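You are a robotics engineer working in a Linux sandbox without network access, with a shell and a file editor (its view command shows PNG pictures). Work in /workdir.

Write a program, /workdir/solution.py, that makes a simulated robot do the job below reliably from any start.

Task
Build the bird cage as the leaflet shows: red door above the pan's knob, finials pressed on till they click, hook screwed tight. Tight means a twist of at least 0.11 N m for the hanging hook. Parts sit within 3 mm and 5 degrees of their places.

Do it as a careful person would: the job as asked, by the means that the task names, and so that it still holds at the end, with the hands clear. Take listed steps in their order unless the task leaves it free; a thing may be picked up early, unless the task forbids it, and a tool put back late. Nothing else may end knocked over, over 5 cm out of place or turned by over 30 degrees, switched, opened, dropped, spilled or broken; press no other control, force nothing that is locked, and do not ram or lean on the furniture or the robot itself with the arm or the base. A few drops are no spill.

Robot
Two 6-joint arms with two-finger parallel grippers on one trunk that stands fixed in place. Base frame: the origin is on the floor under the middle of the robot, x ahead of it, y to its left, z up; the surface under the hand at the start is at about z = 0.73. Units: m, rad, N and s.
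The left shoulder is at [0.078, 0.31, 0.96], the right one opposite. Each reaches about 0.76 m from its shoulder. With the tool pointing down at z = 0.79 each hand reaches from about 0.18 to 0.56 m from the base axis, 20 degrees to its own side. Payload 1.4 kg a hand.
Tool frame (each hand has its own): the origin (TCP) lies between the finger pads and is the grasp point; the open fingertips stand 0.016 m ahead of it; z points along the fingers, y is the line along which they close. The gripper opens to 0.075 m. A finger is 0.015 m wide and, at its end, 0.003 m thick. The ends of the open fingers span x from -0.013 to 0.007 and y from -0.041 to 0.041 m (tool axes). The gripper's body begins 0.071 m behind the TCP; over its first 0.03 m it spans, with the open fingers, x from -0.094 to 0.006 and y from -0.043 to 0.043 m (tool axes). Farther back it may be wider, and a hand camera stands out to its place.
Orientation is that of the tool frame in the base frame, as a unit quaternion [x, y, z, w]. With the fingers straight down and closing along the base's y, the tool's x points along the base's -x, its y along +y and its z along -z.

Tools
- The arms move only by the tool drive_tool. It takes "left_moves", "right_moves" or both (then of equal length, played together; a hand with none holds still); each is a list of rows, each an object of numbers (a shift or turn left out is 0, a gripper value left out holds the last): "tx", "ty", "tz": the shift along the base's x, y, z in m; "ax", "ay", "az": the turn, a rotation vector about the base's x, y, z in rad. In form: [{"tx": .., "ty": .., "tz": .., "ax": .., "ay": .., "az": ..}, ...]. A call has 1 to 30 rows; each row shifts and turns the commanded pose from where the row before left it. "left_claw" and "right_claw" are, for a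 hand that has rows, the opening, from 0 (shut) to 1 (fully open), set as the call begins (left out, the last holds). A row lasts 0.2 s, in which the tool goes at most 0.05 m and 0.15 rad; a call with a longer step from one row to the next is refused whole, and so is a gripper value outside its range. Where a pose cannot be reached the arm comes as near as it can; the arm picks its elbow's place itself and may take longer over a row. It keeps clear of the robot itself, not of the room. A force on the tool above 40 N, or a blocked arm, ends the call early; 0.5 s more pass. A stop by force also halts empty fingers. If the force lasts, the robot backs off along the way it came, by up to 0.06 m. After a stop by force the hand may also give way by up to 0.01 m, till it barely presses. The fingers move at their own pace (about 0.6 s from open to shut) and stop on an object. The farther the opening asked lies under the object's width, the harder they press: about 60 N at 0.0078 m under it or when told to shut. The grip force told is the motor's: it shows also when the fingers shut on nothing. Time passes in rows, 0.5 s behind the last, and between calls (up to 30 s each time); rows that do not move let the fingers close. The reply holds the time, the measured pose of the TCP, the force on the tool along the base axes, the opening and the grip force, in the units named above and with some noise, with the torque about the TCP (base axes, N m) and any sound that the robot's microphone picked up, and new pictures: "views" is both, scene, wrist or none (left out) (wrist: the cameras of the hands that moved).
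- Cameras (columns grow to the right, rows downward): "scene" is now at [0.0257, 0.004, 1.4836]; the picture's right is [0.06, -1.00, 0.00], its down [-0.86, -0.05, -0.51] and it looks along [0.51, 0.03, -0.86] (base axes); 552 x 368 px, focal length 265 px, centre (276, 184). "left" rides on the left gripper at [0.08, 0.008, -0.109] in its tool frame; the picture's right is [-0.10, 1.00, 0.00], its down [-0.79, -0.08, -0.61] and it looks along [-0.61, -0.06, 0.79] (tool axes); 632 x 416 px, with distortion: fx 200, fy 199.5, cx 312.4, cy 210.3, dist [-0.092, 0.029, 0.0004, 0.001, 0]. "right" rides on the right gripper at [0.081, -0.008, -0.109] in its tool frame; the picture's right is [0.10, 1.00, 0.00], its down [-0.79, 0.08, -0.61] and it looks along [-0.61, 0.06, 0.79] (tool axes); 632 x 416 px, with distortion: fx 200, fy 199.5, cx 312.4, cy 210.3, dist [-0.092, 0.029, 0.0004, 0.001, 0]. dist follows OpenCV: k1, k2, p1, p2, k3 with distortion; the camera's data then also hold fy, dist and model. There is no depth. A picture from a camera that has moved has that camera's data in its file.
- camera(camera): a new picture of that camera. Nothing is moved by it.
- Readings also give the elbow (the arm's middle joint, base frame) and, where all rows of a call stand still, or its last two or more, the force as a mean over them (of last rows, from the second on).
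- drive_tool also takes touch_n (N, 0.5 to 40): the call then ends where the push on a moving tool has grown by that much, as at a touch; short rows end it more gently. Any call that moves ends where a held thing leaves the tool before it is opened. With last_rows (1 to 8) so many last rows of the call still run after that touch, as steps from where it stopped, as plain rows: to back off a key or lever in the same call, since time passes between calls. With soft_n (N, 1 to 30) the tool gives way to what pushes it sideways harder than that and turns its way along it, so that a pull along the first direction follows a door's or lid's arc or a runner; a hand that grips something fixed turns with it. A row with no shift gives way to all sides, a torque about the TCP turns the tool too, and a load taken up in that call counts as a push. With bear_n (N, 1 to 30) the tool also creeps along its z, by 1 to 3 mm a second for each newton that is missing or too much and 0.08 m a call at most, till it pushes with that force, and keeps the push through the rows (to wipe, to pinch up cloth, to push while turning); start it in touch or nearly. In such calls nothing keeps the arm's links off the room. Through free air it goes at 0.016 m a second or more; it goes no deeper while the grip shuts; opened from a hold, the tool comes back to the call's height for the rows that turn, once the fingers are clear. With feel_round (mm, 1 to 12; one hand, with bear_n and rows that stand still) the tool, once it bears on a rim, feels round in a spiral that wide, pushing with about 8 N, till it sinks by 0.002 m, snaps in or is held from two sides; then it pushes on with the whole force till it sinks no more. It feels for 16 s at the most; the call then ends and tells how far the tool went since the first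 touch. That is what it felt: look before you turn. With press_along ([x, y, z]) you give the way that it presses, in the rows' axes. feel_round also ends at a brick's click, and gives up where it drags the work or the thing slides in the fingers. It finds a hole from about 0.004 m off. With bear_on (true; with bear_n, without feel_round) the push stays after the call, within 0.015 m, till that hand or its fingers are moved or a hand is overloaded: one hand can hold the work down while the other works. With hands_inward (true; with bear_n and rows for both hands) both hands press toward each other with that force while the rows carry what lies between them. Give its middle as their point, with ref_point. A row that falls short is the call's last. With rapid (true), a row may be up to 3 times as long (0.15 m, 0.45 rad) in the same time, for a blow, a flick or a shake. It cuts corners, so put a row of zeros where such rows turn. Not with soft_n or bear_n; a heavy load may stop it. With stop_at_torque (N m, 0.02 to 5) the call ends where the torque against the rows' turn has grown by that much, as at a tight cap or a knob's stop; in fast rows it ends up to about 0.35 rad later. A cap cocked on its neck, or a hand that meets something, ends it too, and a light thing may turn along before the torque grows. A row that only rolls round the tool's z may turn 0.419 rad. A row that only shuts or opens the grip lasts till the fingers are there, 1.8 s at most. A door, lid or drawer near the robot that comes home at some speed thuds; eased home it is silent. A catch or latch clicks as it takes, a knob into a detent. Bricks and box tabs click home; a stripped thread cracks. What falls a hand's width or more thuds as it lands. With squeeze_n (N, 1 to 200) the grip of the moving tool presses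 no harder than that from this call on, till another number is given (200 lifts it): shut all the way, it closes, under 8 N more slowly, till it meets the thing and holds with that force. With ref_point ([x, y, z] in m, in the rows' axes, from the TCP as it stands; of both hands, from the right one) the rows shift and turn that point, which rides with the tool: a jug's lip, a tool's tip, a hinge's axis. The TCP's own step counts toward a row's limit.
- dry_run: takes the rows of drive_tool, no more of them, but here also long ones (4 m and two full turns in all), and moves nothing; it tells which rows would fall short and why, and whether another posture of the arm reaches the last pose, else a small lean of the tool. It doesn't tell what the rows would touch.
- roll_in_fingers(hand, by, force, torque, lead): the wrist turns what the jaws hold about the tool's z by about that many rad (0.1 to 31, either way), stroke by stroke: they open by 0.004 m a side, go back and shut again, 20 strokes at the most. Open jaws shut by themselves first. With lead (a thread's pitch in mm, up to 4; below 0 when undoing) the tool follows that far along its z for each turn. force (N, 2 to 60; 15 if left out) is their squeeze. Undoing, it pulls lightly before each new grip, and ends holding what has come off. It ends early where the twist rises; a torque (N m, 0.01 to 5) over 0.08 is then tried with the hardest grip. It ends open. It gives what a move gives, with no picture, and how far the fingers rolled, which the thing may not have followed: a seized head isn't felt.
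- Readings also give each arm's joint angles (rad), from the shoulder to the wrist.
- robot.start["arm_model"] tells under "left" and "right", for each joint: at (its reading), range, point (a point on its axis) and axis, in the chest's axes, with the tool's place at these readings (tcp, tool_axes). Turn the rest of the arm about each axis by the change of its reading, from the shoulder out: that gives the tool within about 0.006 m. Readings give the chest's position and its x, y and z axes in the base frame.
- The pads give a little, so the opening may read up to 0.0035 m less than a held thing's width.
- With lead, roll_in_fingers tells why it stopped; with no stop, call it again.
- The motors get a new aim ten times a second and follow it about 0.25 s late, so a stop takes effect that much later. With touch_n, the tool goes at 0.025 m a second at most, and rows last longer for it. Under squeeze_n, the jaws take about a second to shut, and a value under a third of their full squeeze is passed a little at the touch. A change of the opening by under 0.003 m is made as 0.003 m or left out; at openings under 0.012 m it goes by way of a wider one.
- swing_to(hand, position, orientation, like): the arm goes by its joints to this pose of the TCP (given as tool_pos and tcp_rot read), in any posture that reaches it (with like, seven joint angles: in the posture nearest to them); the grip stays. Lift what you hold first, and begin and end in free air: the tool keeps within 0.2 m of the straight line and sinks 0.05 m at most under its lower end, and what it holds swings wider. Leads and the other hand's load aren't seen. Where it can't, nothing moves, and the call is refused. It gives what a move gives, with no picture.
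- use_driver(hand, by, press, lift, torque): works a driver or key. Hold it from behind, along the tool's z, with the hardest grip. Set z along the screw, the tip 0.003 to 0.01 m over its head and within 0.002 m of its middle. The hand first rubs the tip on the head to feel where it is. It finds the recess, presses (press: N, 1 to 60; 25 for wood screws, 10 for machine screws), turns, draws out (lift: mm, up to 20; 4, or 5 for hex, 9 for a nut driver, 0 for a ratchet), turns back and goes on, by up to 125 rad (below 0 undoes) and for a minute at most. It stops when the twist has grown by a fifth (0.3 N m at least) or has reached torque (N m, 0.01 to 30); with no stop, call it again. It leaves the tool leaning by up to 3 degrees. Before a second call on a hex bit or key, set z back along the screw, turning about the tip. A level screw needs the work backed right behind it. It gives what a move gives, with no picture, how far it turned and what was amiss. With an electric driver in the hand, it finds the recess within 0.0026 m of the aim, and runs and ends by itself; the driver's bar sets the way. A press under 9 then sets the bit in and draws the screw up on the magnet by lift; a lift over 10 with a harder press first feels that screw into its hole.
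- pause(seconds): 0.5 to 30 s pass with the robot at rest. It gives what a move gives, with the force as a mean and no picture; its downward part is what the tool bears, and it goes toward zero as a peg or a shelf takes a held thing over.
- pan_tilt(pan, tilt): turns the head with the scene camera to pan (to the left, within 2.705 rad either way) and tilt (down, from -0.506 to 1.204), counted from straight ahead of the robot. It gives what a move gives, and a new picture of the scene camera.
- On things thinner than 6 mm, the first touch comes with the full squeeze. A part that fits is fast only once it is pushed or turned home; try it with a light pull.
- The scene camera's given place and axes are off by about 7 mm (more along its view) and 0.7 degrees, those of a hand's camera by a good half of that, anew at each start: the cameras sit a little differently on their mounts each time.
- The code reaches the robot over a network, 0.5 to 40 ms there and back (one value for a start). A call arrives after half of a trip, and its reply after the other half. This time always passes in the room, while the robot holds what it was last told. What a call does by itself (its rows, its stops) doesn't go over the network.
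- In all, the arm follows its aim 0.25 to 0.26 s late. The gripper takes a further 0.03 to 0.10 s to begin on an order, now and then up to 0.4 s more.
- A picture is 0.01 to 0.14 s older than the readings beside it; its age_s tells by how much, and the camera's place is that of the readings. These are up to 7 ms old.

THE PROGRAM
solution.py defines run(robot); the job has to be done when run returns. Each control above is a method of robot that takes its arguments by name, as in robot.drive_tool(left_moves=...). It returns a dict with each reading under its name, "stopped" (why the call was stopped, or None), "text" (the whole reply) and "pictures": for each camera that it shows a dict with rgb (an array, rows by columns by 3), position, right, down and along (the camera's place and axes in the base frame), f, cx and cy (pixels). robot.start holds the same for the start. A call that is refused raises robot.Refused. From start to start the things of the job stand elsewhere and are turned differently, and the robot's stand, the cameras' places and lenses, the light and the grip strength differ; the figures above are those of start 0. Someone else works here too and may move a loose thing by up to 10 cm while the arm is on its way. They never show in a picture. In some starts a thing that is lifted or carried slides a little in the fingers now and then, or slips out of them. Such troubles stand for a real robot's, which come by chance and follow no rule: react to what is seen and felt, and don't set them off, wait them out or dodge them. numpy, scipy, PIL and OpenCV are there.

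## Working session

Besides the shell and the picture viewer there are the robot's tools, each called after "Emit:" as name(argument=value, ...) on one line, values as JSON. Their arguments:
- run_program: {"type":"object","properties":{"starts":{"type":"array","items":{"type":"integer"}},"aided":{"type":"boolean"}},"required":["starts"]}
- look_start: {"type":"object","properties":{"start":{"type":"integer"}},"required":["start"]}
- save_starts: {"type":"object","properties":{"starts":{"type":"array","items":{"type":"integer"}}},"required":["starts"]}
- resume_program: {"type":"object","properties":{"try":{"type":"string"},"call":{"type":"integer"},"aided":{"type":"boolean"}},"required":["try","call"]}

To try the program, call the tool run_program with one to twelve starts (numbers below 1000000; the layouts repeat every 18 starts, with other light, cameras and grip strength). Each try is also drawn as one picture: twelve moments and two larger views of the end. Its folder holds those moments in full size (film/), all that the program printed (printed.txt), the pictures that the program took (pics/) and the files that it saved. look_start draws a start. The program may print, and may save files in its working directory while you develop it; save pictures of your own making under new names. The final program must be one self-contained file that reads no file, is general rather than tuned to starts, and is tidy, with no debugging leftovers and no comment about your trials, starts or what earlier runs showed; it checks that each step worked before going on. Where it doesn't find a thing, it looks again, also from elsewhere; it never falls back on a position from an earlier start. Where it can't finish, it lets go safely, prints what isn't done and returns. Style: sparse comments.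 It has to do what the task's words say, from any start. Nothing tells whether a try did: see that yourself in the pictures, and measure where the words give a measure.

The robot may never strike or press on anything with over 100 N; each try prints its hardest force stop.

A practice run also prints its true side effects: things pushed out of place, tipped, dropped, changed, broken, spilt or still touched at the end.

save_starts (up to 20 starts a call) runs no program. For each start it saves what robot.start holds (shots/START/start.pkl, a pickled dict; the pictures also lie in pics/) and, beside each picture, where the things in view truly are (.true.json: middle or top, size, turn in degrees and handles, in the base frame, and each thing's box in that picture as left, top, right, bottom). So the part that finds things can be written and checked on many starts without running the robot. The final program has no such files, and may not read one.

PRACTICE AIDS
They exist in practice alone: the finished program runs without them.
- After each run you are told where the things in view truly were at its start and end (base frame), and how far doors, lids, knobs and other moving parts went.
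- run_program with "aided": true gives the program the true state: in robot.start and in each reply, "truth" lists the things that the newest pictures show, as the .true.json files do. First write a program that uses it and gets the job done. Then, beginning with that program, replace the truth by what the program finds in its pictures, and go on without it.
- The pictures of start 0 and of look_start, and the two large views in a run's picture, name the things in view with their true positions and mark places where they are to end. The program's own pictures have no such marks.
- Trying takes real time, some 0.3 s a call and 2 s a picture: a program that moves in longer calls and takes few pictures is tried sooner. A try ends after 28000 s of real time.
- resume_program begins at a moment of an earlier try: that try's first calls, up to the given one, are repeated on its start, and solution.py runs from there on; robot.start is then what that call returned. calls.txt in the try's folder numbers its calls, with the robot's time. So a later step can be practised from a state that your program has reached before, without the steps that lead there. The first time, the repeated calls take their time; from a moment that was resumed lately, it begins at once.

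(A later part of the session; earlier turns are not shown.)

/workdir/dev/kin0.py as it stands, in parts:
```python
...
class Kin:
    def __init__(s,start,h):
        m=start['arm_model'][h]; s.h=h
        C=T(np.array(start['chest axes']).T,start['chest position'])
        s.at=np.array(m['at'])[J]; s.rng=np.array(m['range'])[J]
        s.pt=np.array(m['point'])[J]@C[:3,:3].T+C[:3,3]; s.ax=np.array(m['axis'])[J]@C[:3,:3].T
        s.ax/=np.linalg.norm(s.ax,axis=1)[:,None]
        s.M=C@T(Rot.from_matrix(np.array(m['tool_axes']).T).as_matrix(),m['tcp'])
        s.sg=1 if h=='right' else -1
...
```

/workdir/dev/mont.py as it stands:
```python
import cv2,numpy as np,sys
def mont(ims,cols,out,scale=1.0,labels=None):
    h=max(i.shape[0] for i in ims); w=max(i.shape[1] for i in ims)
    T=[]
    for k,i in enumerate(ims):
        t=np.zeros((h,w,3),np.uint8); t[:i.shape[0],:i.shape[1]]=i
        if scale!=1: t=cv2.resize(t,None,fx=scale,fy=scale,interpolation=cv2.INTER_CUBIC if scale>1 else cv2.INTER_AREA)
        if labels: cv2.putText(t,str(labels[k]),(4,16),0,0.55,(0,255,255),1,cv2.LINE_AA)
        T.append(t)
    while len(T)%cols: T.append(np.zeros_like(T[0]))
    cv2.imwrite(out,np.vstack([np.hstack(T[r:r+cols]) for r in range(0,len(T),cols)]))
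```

View /workdir/v/a.png

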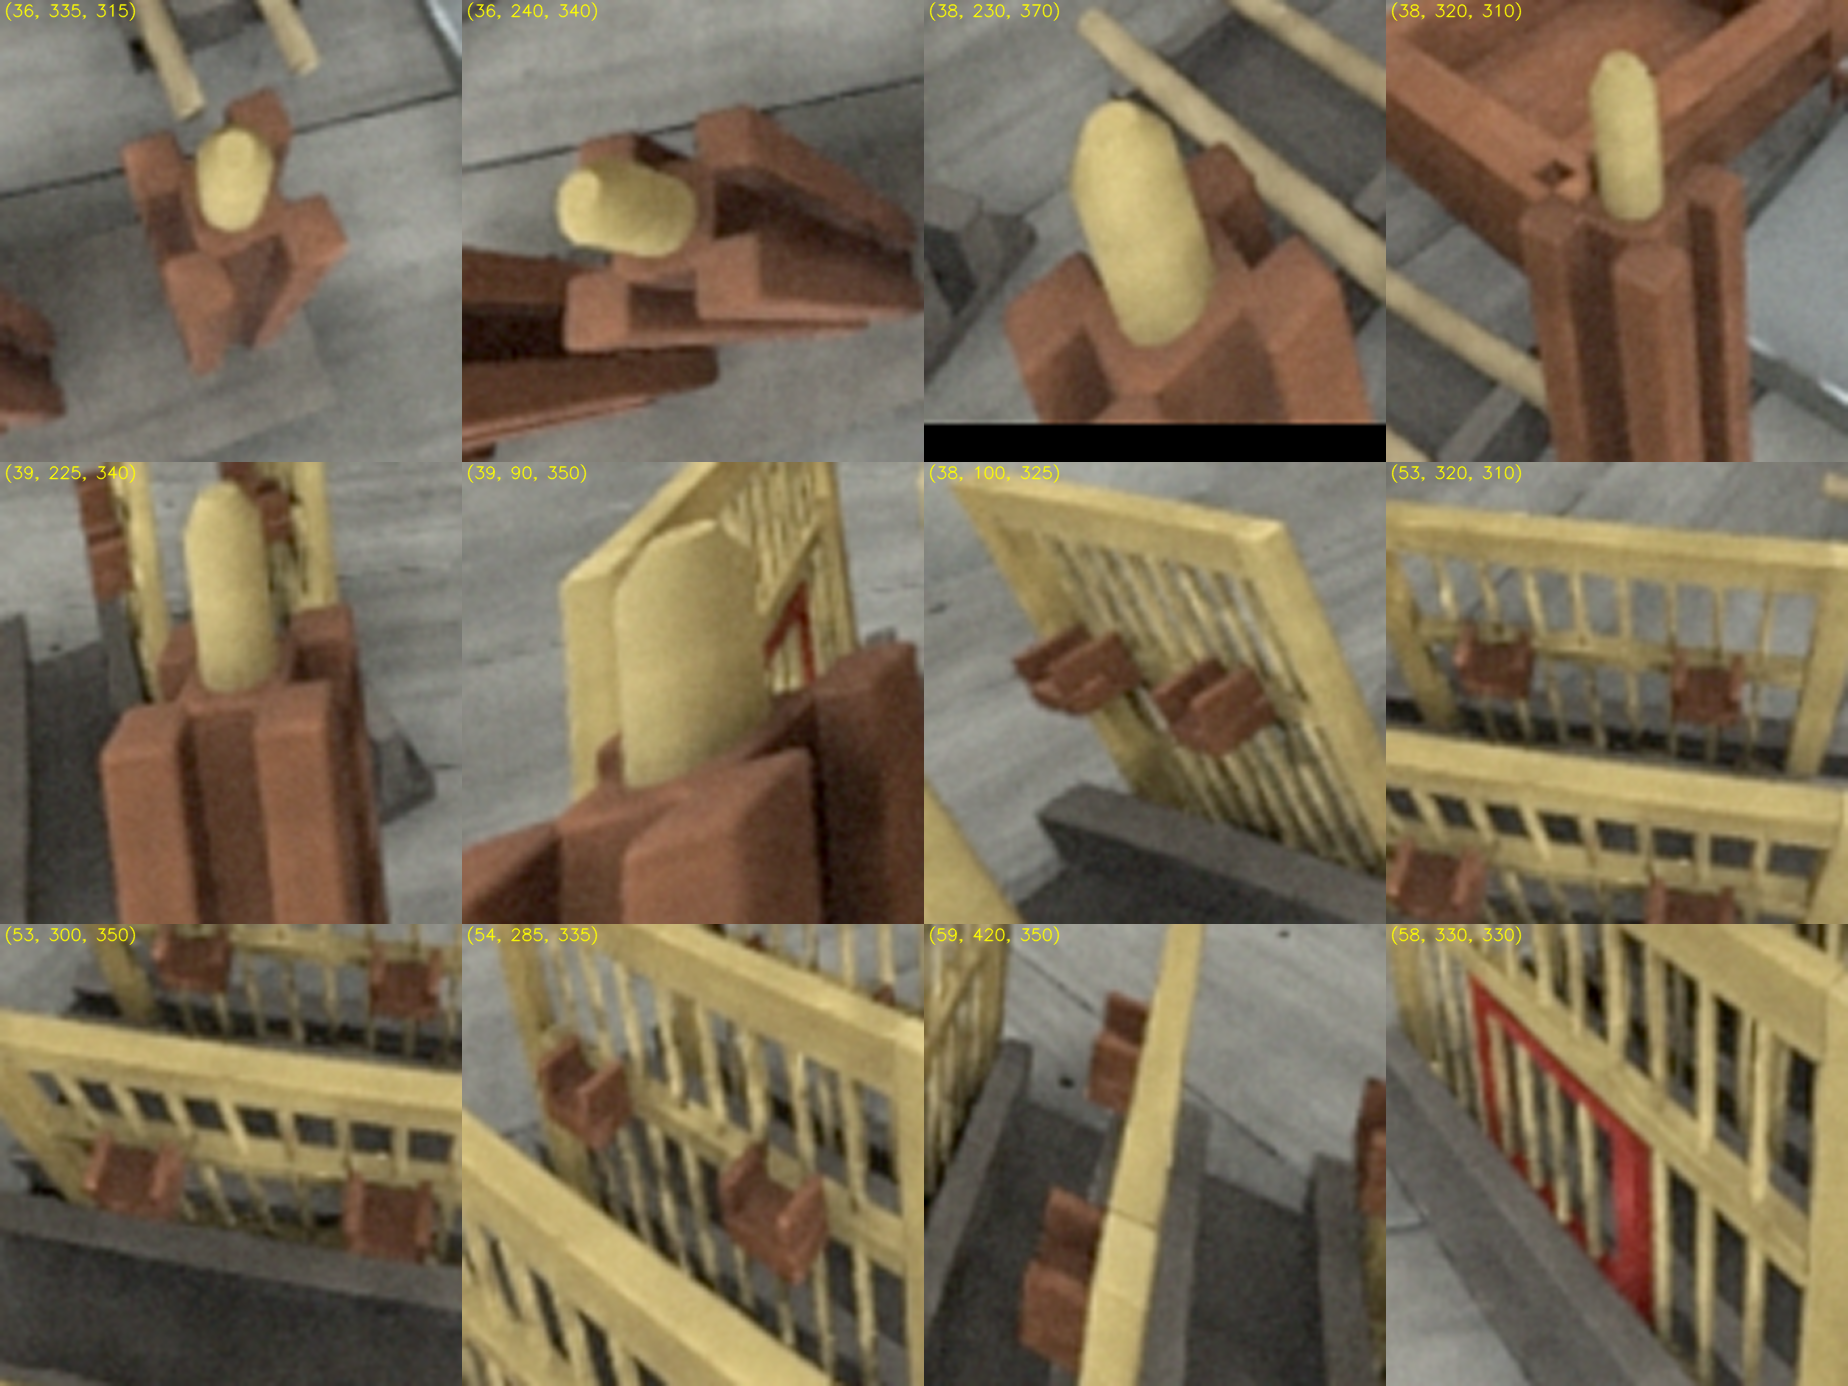

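View /workdir/v/b.png

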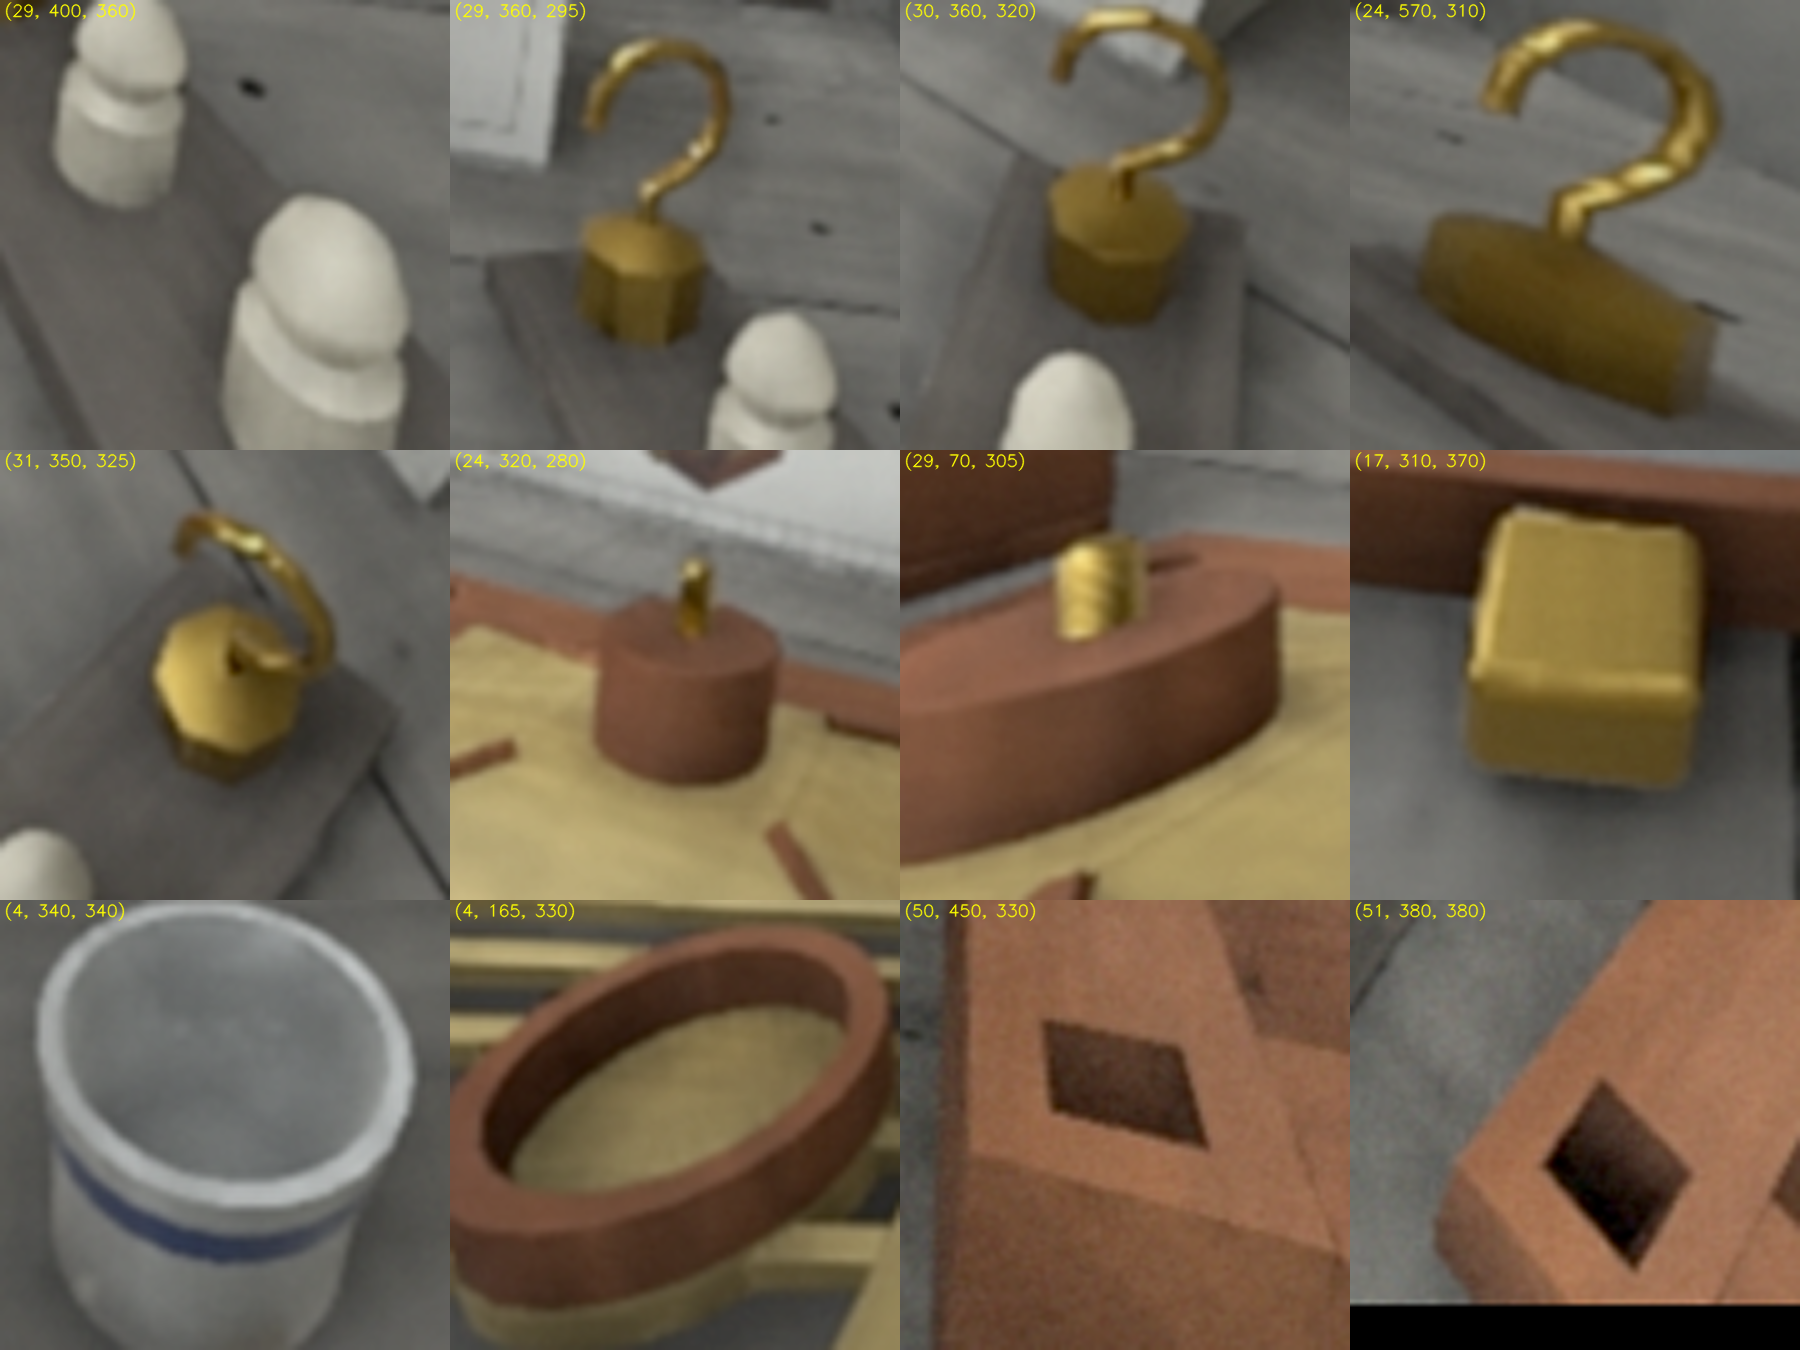

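```bash
cd /workdir; mkdir -p src; cat > src/a_geo.py <<'EOF'
import cv2
import numpy as np
from scipy.ndimage import gaussian_filter1d
from scipy.spatial import ConvexHull
from scipy.spatial.transform import Rotation

MM = 0.001
EYE = np.eye(4)
UP = np.array([0.0, 0.0, 1.0])
DOWN = np.diag([-1.0, 1.0, -1.0])


# ---------------------------------------------------------------- rigid motions

def rot(v):
    return cv2.Rodrigues(np.asarray(v, float))[0]


def rotvec(R):
    return Rotation.from_matrix(R).as_rotvec()


def rx(deg):
    return rot([np.radians(deg), 0, 0])


def ry(deg):
    return rot([0, np.radians(deg), 0])


def rz(deg):
    return rot([0, 0, np.radians(deg)])


def pose(R=None, p=(0, 0, 0)):
    M = np.eye(4)
    if R is not None:
        M[:3, :3] = R
    M[:3, 3] = p
    return M


def shift(x, y, z):
    return pose(None, (x, y, z))


def inv(M):
    return pose(M[:3, :3].T, -M[:3, :3].T @ M[:3, 3])


def apply(M, P):
    return np.asarray(P, float) @ M[:3, :3].T + M[:3, 3]


def twist(v):
    return pose(rot(v[3:]), v[:3])


def untwist(M):
    return np.r_[M[:3, 3], rotvec(M[:3, :3])]


def skew(v):
    return np.array([[0, -v[2], v[1]], [v[2], 0, -v[0]], [-v[1], v[0], 0]])


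def adjoint(M):
    A = np.zeros((6, 6))
    A[:3, :3] = A[3:, 3:] = M[:3, :3]
    A[:3, 3:] = skew(M[:3, 3]) @ M[:3, :3]
    return A


def unit(v):
    v = np.asarray(v, float)
    return v / np.maximum(np.linalg.norm(v, axis=-1, keepdims=True), 1e-12)


def yaw_of(M):
    return np.degrees(np.arctan2(M[1, 0], M[0, 0]))


def tilt_of(M):
    return np.degrees(np.arccos(np.clip(M[2, 2], -1, 1)))


def wrap(deg, period=360):
    return (deg + period / 2) % period - period / 2


def between(A, B, t):
    return pose(rot(t * rotvec(B[:3, :3] @ A[:3, :3].T)) @ A[:3, :3], A[:3, 3] + t * (B[:3, 3] - A[:3, 3]))


# ---------------------------------------------------------------- meshes (built in mm)

ANY, WOOD, CANE, BRASS, IVORY, CHINA, STEEL, SLATE, BLACK, RED, BLUE, TABLE = range(12)


def loft(rings, stuff, closed=True):
    """Quads between counter-clockwise rings of points, listed from the bottom up."""
    rings = np.asarray(rings, float)
    stuffs = np.broadcast_to(stuff, len(rings) - 1)
    n = rings.shape[1]
    faces = [([a[i], a[(i + 1) % n], b[(i + 1) % n], b[i]], s)
             for a, b, s in zip(rings, rings[1:], stuffs) for i in range(n)]
    if closed:
        for ring, s in ((rings[0][::-1], stuffs[0]), (rings[-1], stuffs[-1])):
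            faces += [([ring[0], ring[i], ring[i + 1], ring[min(i + 2, n - 1)]], s) for i in range(1, n - 1, 2)]
    return [faces]


def rect(x0, x1, y0, y1, z):
    (x0, x1), (y0, y1) = sorted((x0, x1)), sorted((y0, y1))
    return [(x0, y0, z), (x1, y0, z), (x1, y1, z), (x0, y1, z)]


def box(x0, x1, y0, y1, z0, z1, stuff):
    return loft([rect(x0, x1, y0, y1, z0), rect(x0, x1, y0, y1, z1)], stuff)


def lathe(profile, stuff, at=(0, 0), n=20, closed=True):
    a = (np.arange(n) + 0.5) * 2 * np.pi / n
    return loft([np.c_[at[0] + r * np.cos(a), at[1] + r * np.sin(a), np.full(n, z)] for r, z in profile], stuff, closed)


def placed(solids, R=None, p=(0, 0, 0)):
    M = pose(R, p)
    return [[(apply(M, quad), s) for quad, s in faces] for faces in solids]


def rod(a, b, r, stuff, n=6):
    d = np.subtract(b, a, dtype=float)
    R = Rotation.align_vectors([d], [UP])[0].as_matrix()
    return placed(lathe([(r, 0), (r, np.linalg.norm(d))], stuff, n=n), R, a)


class Mesh:
    """Quads for ray casting and their edges. Edges of 'plain' solids only hide things."""

    def __init__(self, solids, plain=()):
        quads, stuffs, edges, sides = [], [], [], []
        for k, faces in enumerate(list(solids) + list(plain)):
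            seen = {}
            for quad, stuff in faces:
                keys = [tuple(np.round(v, 4) + 0.0) for v in quad]
                for i in range(4):
                    a, b = keys[i], keys[(i + 1) % 4]
                    if a != b and k < len(solids):
                        if (b, a) in seen:
                            edges.append((quad[i], quad[(i + 1) % 4]))
                            sides.append((seen[b, a], len(quads)))
                        seen[a, b] = len(quads)
                quads.append(quad)
                stuffs.append(stuff)
        self.quads = np.array(quads) * MM
        self.stuff = np.array(stuffs)
        q = self.quads
        cross = np.cross(q[:, 2] - q[:, 0], q[:, 3] - q[:, 1])
        self.area = np.linalg.norm(cross, axis=1) / 2
        self.normals = unit(cross)
        self.edges = np.array(edges).reshape(-1, 2, 3) * MM
        self.sides = np.array(sides, int).reshape(-1, 2)
        a, b = self.sides.T
        self.sharp = ((self.normals[a] * self.normals[b]).sum(1) < 0.45) | (self.stuff[a] != self.stuff[b])
        self.low, self.high = q.min((0, 1)), q.max((0, 1))
        self.corners = np.array([[x, y, z] for x in (self.low[0], self.high[0])
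                                 for y in (self.low[1], self.high[1]) for z in (self.low[2], self.high[2])])
EOF
cat > src/c_view.py <<'EOF'


# ---------------------------------------------------------------- pictures

# log(R/G), log(G/B), log brightness against the table: means, then spreads
COLOURS = {
    WOOD: (0.62, 0.36, -0.35, 0.16, 0.16, 0.60),
    CANE: (0.12, 0.66, 0.30, 0.09, 0.20, 0.60),
    BRASS: (0.20, 1.15, 0.00, 0.12, 0.50, 0.60),
    IVORY: (0.01, 0.10, 0.55, 0.05, 0.08, 0.35),
    CHINA: (-0.01, -0.03, 0.35, 0.05, 0.08, 0.40),
    STEEL: (-0.07, -0.08, 0.15, 0.06, 0.08, 0.55),
    SLATE: (0.02, 0.02, -0.60, 0.07, 0.08, 0.50),
    BLACK: (-0.02, -0.05, -1.00, 0.08, 0.10, 0.45),
    RED: (1.30, 0.05, -0.45, 0.40, 0.25, 0.50),
    BLUE: (-0.15, -0.45, -0.40, 0.15, 0.25, 0.45),
    TABLE: (0.00, 0.00, -0.10, 0.05, 0.06, 0.40),
}
COLOUR_TABLE = np.array([(0, 0, 0, 9, 9, 9)] + [COLOURS[s] for s in sorted(COLOURS)], np.float32)


class Picture:
    def __init__(self, camera, data):
        self.camera = camera
        self.f = np.array([data['f'], data.get('fy', data['f'])], float)
        self.c = np.array([data['cx'], data['cy']]) - 0.5
        self.dist = np.asarray(data.get('dist', np.zeros(5)), float)
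        axes = np.c_[data['right'], data['down'], data['along']]
        self.read = pose(Rotation.from_matrix(axes).as_matrix(), data['position'])
        rgb = data['rgb'].astype(np.float32)
        self.size = np.array(rgb.shape[1::-1])
        self.rgb = rgb / self.table_grey(rgb)

    @staticmethod
    def table_grey(rgb):
        px = cv2.blur(rgb, (5, 5))[::4, ::4].reshape(-1, 3) + 1
        tone = np.log(px[:, :2] / px[:, 1:])
        lit = (px.mean(1) > 60) & (px.max(1) < 235)
        centre = np.zeros(2)
        for reach in (0.25, 0.12, 0.08):
            grey = lit & (np.abs(tone - centre).max(1) < reach)
            if grey.sum() < 50:
                return np.full(3, 110, np.float32)
            centre = np.median(tone[grey], 0)
        return (np.exp([centre[0], 0, -centre[1]]) * np.median(px[grey, 1])).astype(np.float32)

    def bend(self, xy):
        k1, k2, p1, p2, k3 = self.dist
        x, y = xy[..., 0], xy[..., 1]
        r2 = x * x + y * y
        g = 1 + r2 * (k1 + r2 * (k2 + r2 * k3))
        return np.stack([x * g + 2 * p1 * x * y + p2 * (r2 + 2 * x * x),
                         y * g + p1 * (r2 + 2 * y * y) + 2 * p2 * x * y], -1) * self.f + self.c

    def project(self, P):
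        return self.bend(np.clip(P[..., :2] / np.maximum(P[..., 2:], 1e-4), -3, 3))

    def inside(self, uv, margin=2):
        return ((uv >= margin) & (uv <= self.size - 1 - margin)).all(-1)

    def sample(self, uv, image=None):
        image = self.rgb if image is None else image
        flat = uv.reshape(-1, 2).astype(np.float32)
        n = len(flat)
        grid = np.zeros((n // 1024 + 1, 1024, 2), np.float32)
        grid.reshape(-1, 2)[:n] = flat
        out = cv2.remap(image, grid, None, cv2.INTER_LINEAR, borderMode=cv2.BORDER_REPLICATE)
        return out.reshape((-1,) + image.shape[2:])[:n].reshape(uv.shape[:-1] + image.shape[2:])


def tones(rgb):
    c = np.log(np.maximum(rgb, 0) + 0.04)
    return np.stack([c[..., 0] - c[..., 1], c[..., 1] - c[..., 2], np.log(np.maximum(rgb.mean(-1), 0) + 0.04)], -1)


def likeness(tone, stuff):
    """0 to 1: how well a colour suits a material."""
    t = COLOUR_TABLE[stuff]
    d2 = (((tone - t[..., :3]) / t[..., 3:]) ** 2).sum(-1)
    return 1 / (1 + (d2 / 7) ** 2)


def cast(xy, bodies):
    """First hit of each ray (x, y, 1) on bodies [(mesh, pose in the camera)]: depth, body, material, normal."""
    n = len(xy)
    depth, body, stuff, normal = np.full(n, 9.0), np.full(n, -1), np.zeros(n, int), np.zeros((n, 3))
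    rays = np.c_[xy, np.ones(n)]
    for k, (mesh, M) in enumerate(bodies):
        c = apply(M, mesh.corners)
        if c[:, 2].max() < 0.005:
            continue
        near = np.arange(n)
        if c[:, 2].min() > 0.005:
            c = c[:, :2] / c[:, 2:]
            near = np.flatnonzero(((xy >= c.min(0)) & (xy <= c.max(0))).all(1))
        if not len(near):
            continue
        N = mesh.normals @ M[:3, :3].T
        Q = apply(M, mesh.quads)
        d = (N * Q[:, 0]).sum(1)
        front = np.flatnonzero(d < 0)
        if not len(front):
            continue
        walls = np.cross(np.roll(Q[front], -1, 1), Q[front]).transpose(1, 2, 0).astype(np.float32)
        for part in np.array_split(near, len(near) * len(front) // 400000 + 1):
            r = rays[part].astype(np.float32)
            hit = r @ walls[0] >= 0
            for w in walls[1:]:
                hit &= r @ w >= 0
            i, f = np.nonzero(hit)
            i, f = part[i], front[f]
            t = d[f] / np.minimum((rays[i] * N[f]).sum(1), -1e-9)
            order = np.argsort(-t)
            order = order[t[order] < depth[i[order]]]
            i, f = i[order], f[order]
            depth[i], body[i], stuff[i], normal[i] = t[order], k, mesh.stuff[f], N[f]
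    return depth, body, stuff, normal


class Outline:
    """Points along the visible edges of some bodies, and what the picture shows across each."""

    def __init__(self, pic, bodies, wanted, spacing=3.0):
        found = [self.sample_edges(pic, k, *bodies[k], spacing) for k in wanted]
        body, edge, along, P, D = (np.concatenate(a) for a in zip(*found))
        xy = P[:, :2] / P[:, 2:]
        tangent = unit(D[:, :2] - xy * D[:, 2:])
        across = tangent[:, ::-1] * (1, -1) / pic.f[0]
        n = len(P)
        steps = (-0.15, 0.15, -1.8, 1.8)
        depth, owner, stuff, normal = (a.reshape((4, n) + a.shape[1:]) for a in
                                       cast(np.concatenate([xy + s * across for s in steps]), bodies))
        slack = 0.0004 + 0.008 * P[:, 2]
        own = (np.abs(depth[:2] - P[:, 2]) < slack) & (owner[:2] == body)
        shown = own.any(0) & (depth[:2].min(0) > P[:, 2] - slack)
        crease = (normal[0] * normal[1]).sum(1) < 0.8
        self.step = (stuff[0] != stuff[1])
        real = self.step | crease | (np.abs(depth[0] - depth[1]) > 0.004)
        alone = (stuff[0] == stuff[2]) & (stuff[1] == stuff[3])
        for a, b in ((0, 2), (1, 3)):
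            alone &= self.step | ((normal[a] * normal[b]).sum(1) > 0.8)
        keep = shown & real & alone
        self.pic, self.step = pic, self.step[keep]
        self.body, self.edge, self.along, self.P = body[keep], edge[keep], along[keep], P[keep]
        self.stuff = stuff[:2, keep]
        xy, tangent = xy[keep], tangent[keep]
        self.uv = pic.bend(xy)
        self.tangent = unit(pic.bend(xy + 1e-4 * tangent) - self.uv)
        self.normal = self.tangent[:, ::-1] * (1, -1)
        # pixels across the edge per metre that the point moves in the camera's frame
        g = np.stack([((pic.project(self.P + 1e-5 * e) - self.uv) * self.normal).sum(1) for e in np.eye(3)], 1) / 1e-5
        self.gain = np.c_[g, np.cross(self.P, g)]

    @staticmethod
    def sample_edges(pic, k, mesh, M, spacing):
        eye = inv(M)[:3, 3]
        facing = ((eye - mesh.edges[:, :1]) * mesh.normals[mesh.sides]).sum(2) > 0
        index = np.flatnonzero(np.where(mesh.sharp, facing.any(1), facing[:, 0] != facing[:, 1]))
        E = apply(M, mesh.edges[index])
        far = np.linalg.norm(E, axis=2)
        angle = np.linalg.norm(E[:, 0] / far[:, :1] - E[:, 1] / far[:, 1:], axis=1)
        count = np.floor(angle * pic.f[0] / spacing + (index * 0.618) % 1).astype(int)
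        row = np.repeat(np.arange(len(index)), count)
        s = (np.arange(len(row)) - np.repeat(np.cumsum(count) - count, count) + 0.5) / count[row]
        t = s * far[row, 0] / (s * far[row, 0] + (1 - s) * far[row, 1])
        D = E[row, 1] - E[row, 0]
        P = E[row, 0] + t[:, None] * D
        ok = (P[:, 2] > 0.015) & pic.inside(pic.project(P), 4)
        return np.full(ok.sum(), k), index[row][ok], t[ok], P[ok], D[ok]

    def scan(self, reach, keep=5):
        """Colour steps within reach pixels of each point: their offsets and how well they suit the model."""
        s = np.arange(-2 * int(reach + 4), 2 * int(reach + 4) + 1) / 2
        line = self.uv[:, None] + s[:, None] * self.normal[:, None]
        colour = sum(self.pic.sample(line + t * self.tangent[:, None]) for t in (-1.2, 0, 1.2)) / 3
        slope = gaussian_filter1d(colour, 1.5, axis=1, order=1) * 2
        grey = slope.mean(2)
        power = np.sqrt(grey ** 2 + 4 * ((slope - grey[..., None]) ** 2).mean(2))
        mid, left, right = power[:, 5:-5], power[:, 4:-6], power[:, 6:-4]
        tone = tones(gaussian_filter1d(colour, 1.0, axis=1))
        before, after = tone[:, 1:-9], tone[:, 9:-1]
        a, b = self.stuff[0][:, None], self.stuff[1][:, None]
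        fit = likeness(before, a) * likeness(after, b)
        for side, other, stuff, beyond in ((before, after, a, b), (after, before, b, a)):
            fit *= np.where(beyond == ANY, 1 - 0.8 * np.minimum(likeness(other, stuff) / likeness(side, stuff), 1), 1)
        contrast = mid / (colour[:, 5:-5].mean(2) + 0.25)
        score = fit * contrast ** 2 / (contrast ** 2 + 0.035 ** 2) * ((mid > left) & (mid >= right))
        score *= self.pic.inside(line[:, 5:-5])
        offset = s[5:-5] + 0.25 * (right - left) / np.maximum(2 * mid - left - right, 1e-6)
        best = np.argsort(-score, 1)[:, :keep]
        self.score = np.take_along_axis(score, best, 1)
        self.offset = np.where(self.score > 0, np.take_along_axis(offset, best, 1), 99)

    def pull(self, moved, sigma):
        """Soft matches for points that have moved by so many pixels: target offsets and weights."""
        sigma = np.broadcast_to(sigma, moved.shape)[:, None]
        w = self.score * np.exp(-0.5 * ((self.offset - moved[:, None]) / sigma) ** 2)
        total = w.sum(1)
        return (w * self.offset).sum(1) / np.maximum(total, 1e-9), total / (total + 0.15)
EOF
cat > dev/models0.py <<'EOF'
# parametric models for offline measuring
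D=dict(
 b_hx=103,b_hy=83,b_h=46,b_ix=77,b_iy=59,b_floor=6,b_slot=22,b_px=90,b_py=70,b_hole=6.3,b_lx=70,b_lz0=24,b_lz1=30,
 p_hx=75,p_y0=-70,p_y1=70,p_h=13,p_t=1.5,p_bx=85,p_bt=5,p_bz0=-3,p_bz1=16,p_kx=10,p_ky=-95,p_kz0=0,p_kz1=14,
 g_hx=76,g_hy=58,g_t=5,g_fx=8,g_fy=8,g_bw=2,g_bp=12.5,g_bz=5,g_cx=42,g_ro=21,g_ri=17.5,g_z0=9,g_z1=18,g_rd=20,
 r_hx=103,r_hy=83,r_t=6,r_px=77,r_py=59,r_ap=38,r_br=14,r_bz=47,r_sr=3,r_sz=59,r_hr=5,
 c_r0=15,c_r1=16.5,c_r2=17.5,c_z1=27,c_h=30,c_ri=15.5,c_b0=20,c_b1=24,
 o_w=11,o_g=3.75,o_c=5.5,o_z0=25,o_z1=169,o_pr=4,o_pz=188,o_h=193,o_pt=2,o_tw=5.8,
 l_hx=83.5,s_hx=63.5,n_t=3,n_h=139,n_st=13,n_top=12,n_bot=12,n_m0=88,n_m1=96,n_mt=2.5,
 s_cx=25,s_cw=8,s_ci=5.5,s_cy=15,s_z0=84,s_z1=88,s_z2=98,
 e_r=5,e_l=86,
 f_r=8.5,f_z1=15,f_rn=6,f_zn=17.5,f_rb=8,f_zb=22,f_h=33,
 h_r=12,h_z=14,h_z2=18,h_cz=41,h_R=14,h_w=1.8,
 k_hx=105,k_hy=20,k_h=31,
 t_hx=115,t_hy=20,t_h=6,
 q_hx=65,q_hy=32,q_h=6,
)
def build(D):
    globals().update(D); M={}
    s=box(-b_hx,b_hx,-b_hy,b_hy,0,b_floor,WOOD)+box(-b_ix,b_ix,b_iy,b_hy,b_floor,b_h,WOOD)+box(-b_ix,b_ix,-b_hy,-b_iy,b_slot,b_h,WOOD)
    for a in (-1,1):
        s+=box(a*b_ix,a*(b_px-b_hole),-b_hy,b_hy,b_floor,b_h,WOOD)+box(a*(b_px+b_hole),a*b_hx,-b_hy,b_hy,b_floor,b_h,WOOD)
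        for y0,y1 in ((-b_hy,-b_py-b_hole),(b_hole-b_py,b_py-b_hole),(b_py+b_hole,b_hy)):
            s+=box(a*(b_px-b_hole),a*(b_px+b_hole),y0,y1,b_floor,b_h,WOOD)
        s+=box(a*b_lx,a*b_ix,-b_iy,b_iy,b_lz0,b_lz1,WOOD)
    M['base']=Mesh(s)
    s=loft([rect(-p_hx,p_hx,p_y0,p_y1,0),rect(-p_hx,p_hx,p_y0,p_y1,p_h),rect(p_t-p_hx,p_hx-p_t,p_y0+.01,p_y1-p_t,p_h),rect(p_t-p_hx,p_hx-p_t,p_y0+.01,p_y1-p_t,p_t)],STEEL)
    s+=box(-p_bx,p_bx,p_y0-p_bt,p_y0+.1,p_bz0,p_bz1,WOOD)+box(-p_kx,p_kx,p_ky,p_y0-p_bt,p_kz0,p_kz1,BRASS)
    M['pan']=Mesh(s)
    s=[]
    for a in (-1,1):
        s+=box(a*(g_hx-g_fx),a*g_hx,-g_hy,g_hy,0,g_t,CANE)+box(g_fx-g_hx,g_hx-g_fx,a*(g_hy-g_fy),a*g_hy,0,g_t,CANE)
        s+=lathe([(g_ro,g_z0),(g_ro,g_z1),(g_ri,g_z1),(g_ri,g_z0)],WOOD,(a*g_cx,0),closed=False)+lathe([(g_rd,g_t),(g_rd,g_z0)],CANE,(a*g_cx,0))
    for i in range(-3,4): s+=box(g_fx-g_hx,g_hx-g_fx,i*g_bp-g_bw,i*g_bp+g_bw,0,g_bz,CANE)
    M['grate']=Mesh(s)
    s=box(-r_hx,r_hx,-r_hy,r_hy,0,r_t,WOOD)+loft([rect(-r_px,r_px,-r_py,r_py,r_t),rect(-10,10,-8,8,r_ap)],CANE)+lathe([(r_br,30),(r_br,r_bz)],WOOD)+lathe([(r_sr,r_bz),(r_sr,r_sz)],BRASS,n=10)
    for a in (-1,1):
        for b in (-1,1): s+=lathe([(r_hr,r_t),(r_hr,r_t+.1)],ANY,(a*b_px,b*b_py),n=12)
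    M['roof']=Mesh(s)
    rr=lambda z:c_r0+(c_r1-c_r0)*z/c_z1
    M['cup']=Mesh(lathe([(c_r0,0),(rr(c_b0),c_b0),(rr(c_b1),c_b1),(c_r1,c_z1),(c_r2,c_z1),(c_r2,c_h),(c_ri,c_h),(c_r0-2,2)],[CHINA,BLUE]+[CHINA]*5,n=24))
    s=box(-o_c,o_c,-o_c,o_c,o_z0,o_z1,WOOD)+box(-o_tw,o_tw,-o_tw,o_tw,0,o_z0,WOOD)+lathe([(o_pr,o_z1),(o_pr,o_pz),(o_pt,o_h)],CANE,n=14)
    for a in (-1,1):
        for b in (-1,1): s+=box(a*o_g,a*o_w,b*o_g,b*o_w,o_z0,o_z1,WOOD)
    M['post']=Mesh(s)
    def panel(hx):
        return box(-hx,n_st-hx,-n_t,n_t,0,n_h,CANE)+box(hx-n_st,hx,-n_t,n_t,0,n_h,CANE)+box(n_st-hx,hx-n_st,-n_t,n_t,n_h-n_top,n_h,CANE)+box(n_st-hx,hx-n_st,-n_t,n_t,0,n_bot,CANE)+box(n_st-hx,hx-n_st,-n_mt,n_mt,n_m0,n_m1,CANE)
    M['long']=Mesh(panel(l_hx)); s=panel(s_hx)
    for a in (-1,1):
        s+=box(a*s_cx-s_cw,a*s_cx+s_cw,n_t,s_cy,s_z0,s_z1,WOOD)
        for b in (-1,1): s+=box(a*s_cx+b*s_ci,a*s_cx+b*s_cw,n_t,s_cy,s_z1,s_z2,WOOD)
    M['short']=Mesh(s)
    M['perch']=Mesh(placed(lathe([(e_r,-e_l),(e_r,e_l)],CANE,n=16),ry(90)))
    M['finial']=Mesh(lathe([(f_r,0),(f_r,f_z1),(f_rn,f_zn),(f_rb,f_zb),(f_rb*.8,f_zb+.5*(f_h-f_zb)),(f_rb*.2,f_h)],IVORY,n=16))
    s=lathe([(h_r,0),(h_r,h_z),(2,h_z2)],BRASS,n=8)
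    pts=[(0,0,h_z2),(0,0,h_cz-h_R-2)]+[(h_R*np.cos(a),0,h_cz+h_R*np.sin(a)) for a in np.radians(np.linspace(-50,180,9))]
    for a,b in zip(pts,pts[1:]): s+=rod(a,b,h_w,BRASS)
    M['hook']=Mesh(s)
    M['block']=Mesh(box(-k_hx,k_hx,-k_hy,k_hy,0,k_h,SLATE))
    M['strip']=Mesh(box(-t_hx,t_hx,-t_hy,t_hy,0,t_h,SLATE))
    M['rest']=Mesh(box(-q_hx,q_hx,-q_hy,q_hy,0,q_h,SLATE))
    return M
EOF
cat > dev/ba0.py <<'EOF'
import pickle,sys,time
for f in ('src/a_geo.py','src/c_view.py','dev/models0.py'): exec(open('/workdir/'+f).read())
sys.path.insert(0,'/workdir/dev')
from mont import mont
def draw(pic,raw,o=None,S=2,col=None):
    im=cv2.resize(raw[:,:,::-1],None,fx=S,fy=S,interpolation=cv2.INTER_CUBIC)
    im=(255*(im/255.)**0.8).astype(np.uint8)
    if o is not None:
        for i,uv in enumerate(o.uv):
            c=(0,255,0) if col is None else col[i]
            cv2.circle(im,tuple(np.round(((uv+.5)*S-.5)*8).astype(int)),6,c,-1,cv2.LINE_AA,3)
    return im if pic.camera=='scene' else im[::-1,::-1].copy()
Z=0.73
def truth_parts(truth):
    P=[]
    for t in truth:
        n=t['name']; c=np.array(t['centre']); R=rz(t['yaw']); z0=t['foot_top_z'][0]
        if n=='cage base': P.append(['base',pose(R,[*c[:2],z0])])
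        if n=='sliding pan': P.append(['pan',pose(R,[*c[:2],z0])@shift(0,.0125,0.002)])
        if n=='floor grate': P.append(['grate',pose(R,[*c[:2],z0])])
        if n=='cage roof': P.append(['roof',pose(R,[*c[:2],z0])])
        if n=='feed cup': P.append(['cup',pose(R,[*c[:2],z0])])
        if n=='grooved post': P.append(['post',pose(R,[*c[:2],z0])])
        if n in('door panel','plain long panel'): P.append(['long',pose(R,[*c[:2],z0])])
        if n=='short panel': P.append(['short',pose(R,[*c[:2],z0])@shift(0,-.006,0)])
        if n=='perch': P.append(['perch',pose(R@rz(90),c)])
    return P
if __name__=='__main__':
    L=pickle.load(open('runs/004_start1/log.pkl','rb'))
    M=build(D); P=truth_parts(L[0][2]['truth'])
    ims=[]
    for i,c in ((0,'scene'),(8,'right'),(19,'right'),(38,'left'),(53,'left'),(68,'left')):
        d=L[i][2]['pictures'][c]; pic=Picture(c,d); t=time.time()
        B=[(M[n],inv(pic.read)@X) for n,X in P]
        o=Outline(pic,B,range(len(B))); t1=time.time(); o.scan(20); print(len(o.uv),t1-t,time.time()-t1)
        ims.append(draw(pic,d['rgb'],o))
    mont(ims,2,'v/a.png',0.75)
EOF
python3 dev/ba0.py
```

```text
1077 0.01494598388671875 0.03912544250488281
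2158 0.022843122482299805 0.07808160781860352
1266 0.019400835037231445 0.038376569747924805
1436 0.017575740814208984 0.04528188705444336
1572 0.01620769500732422 0.048584699630737305
1878 0.02211141586303711 0.059395551681518555
```

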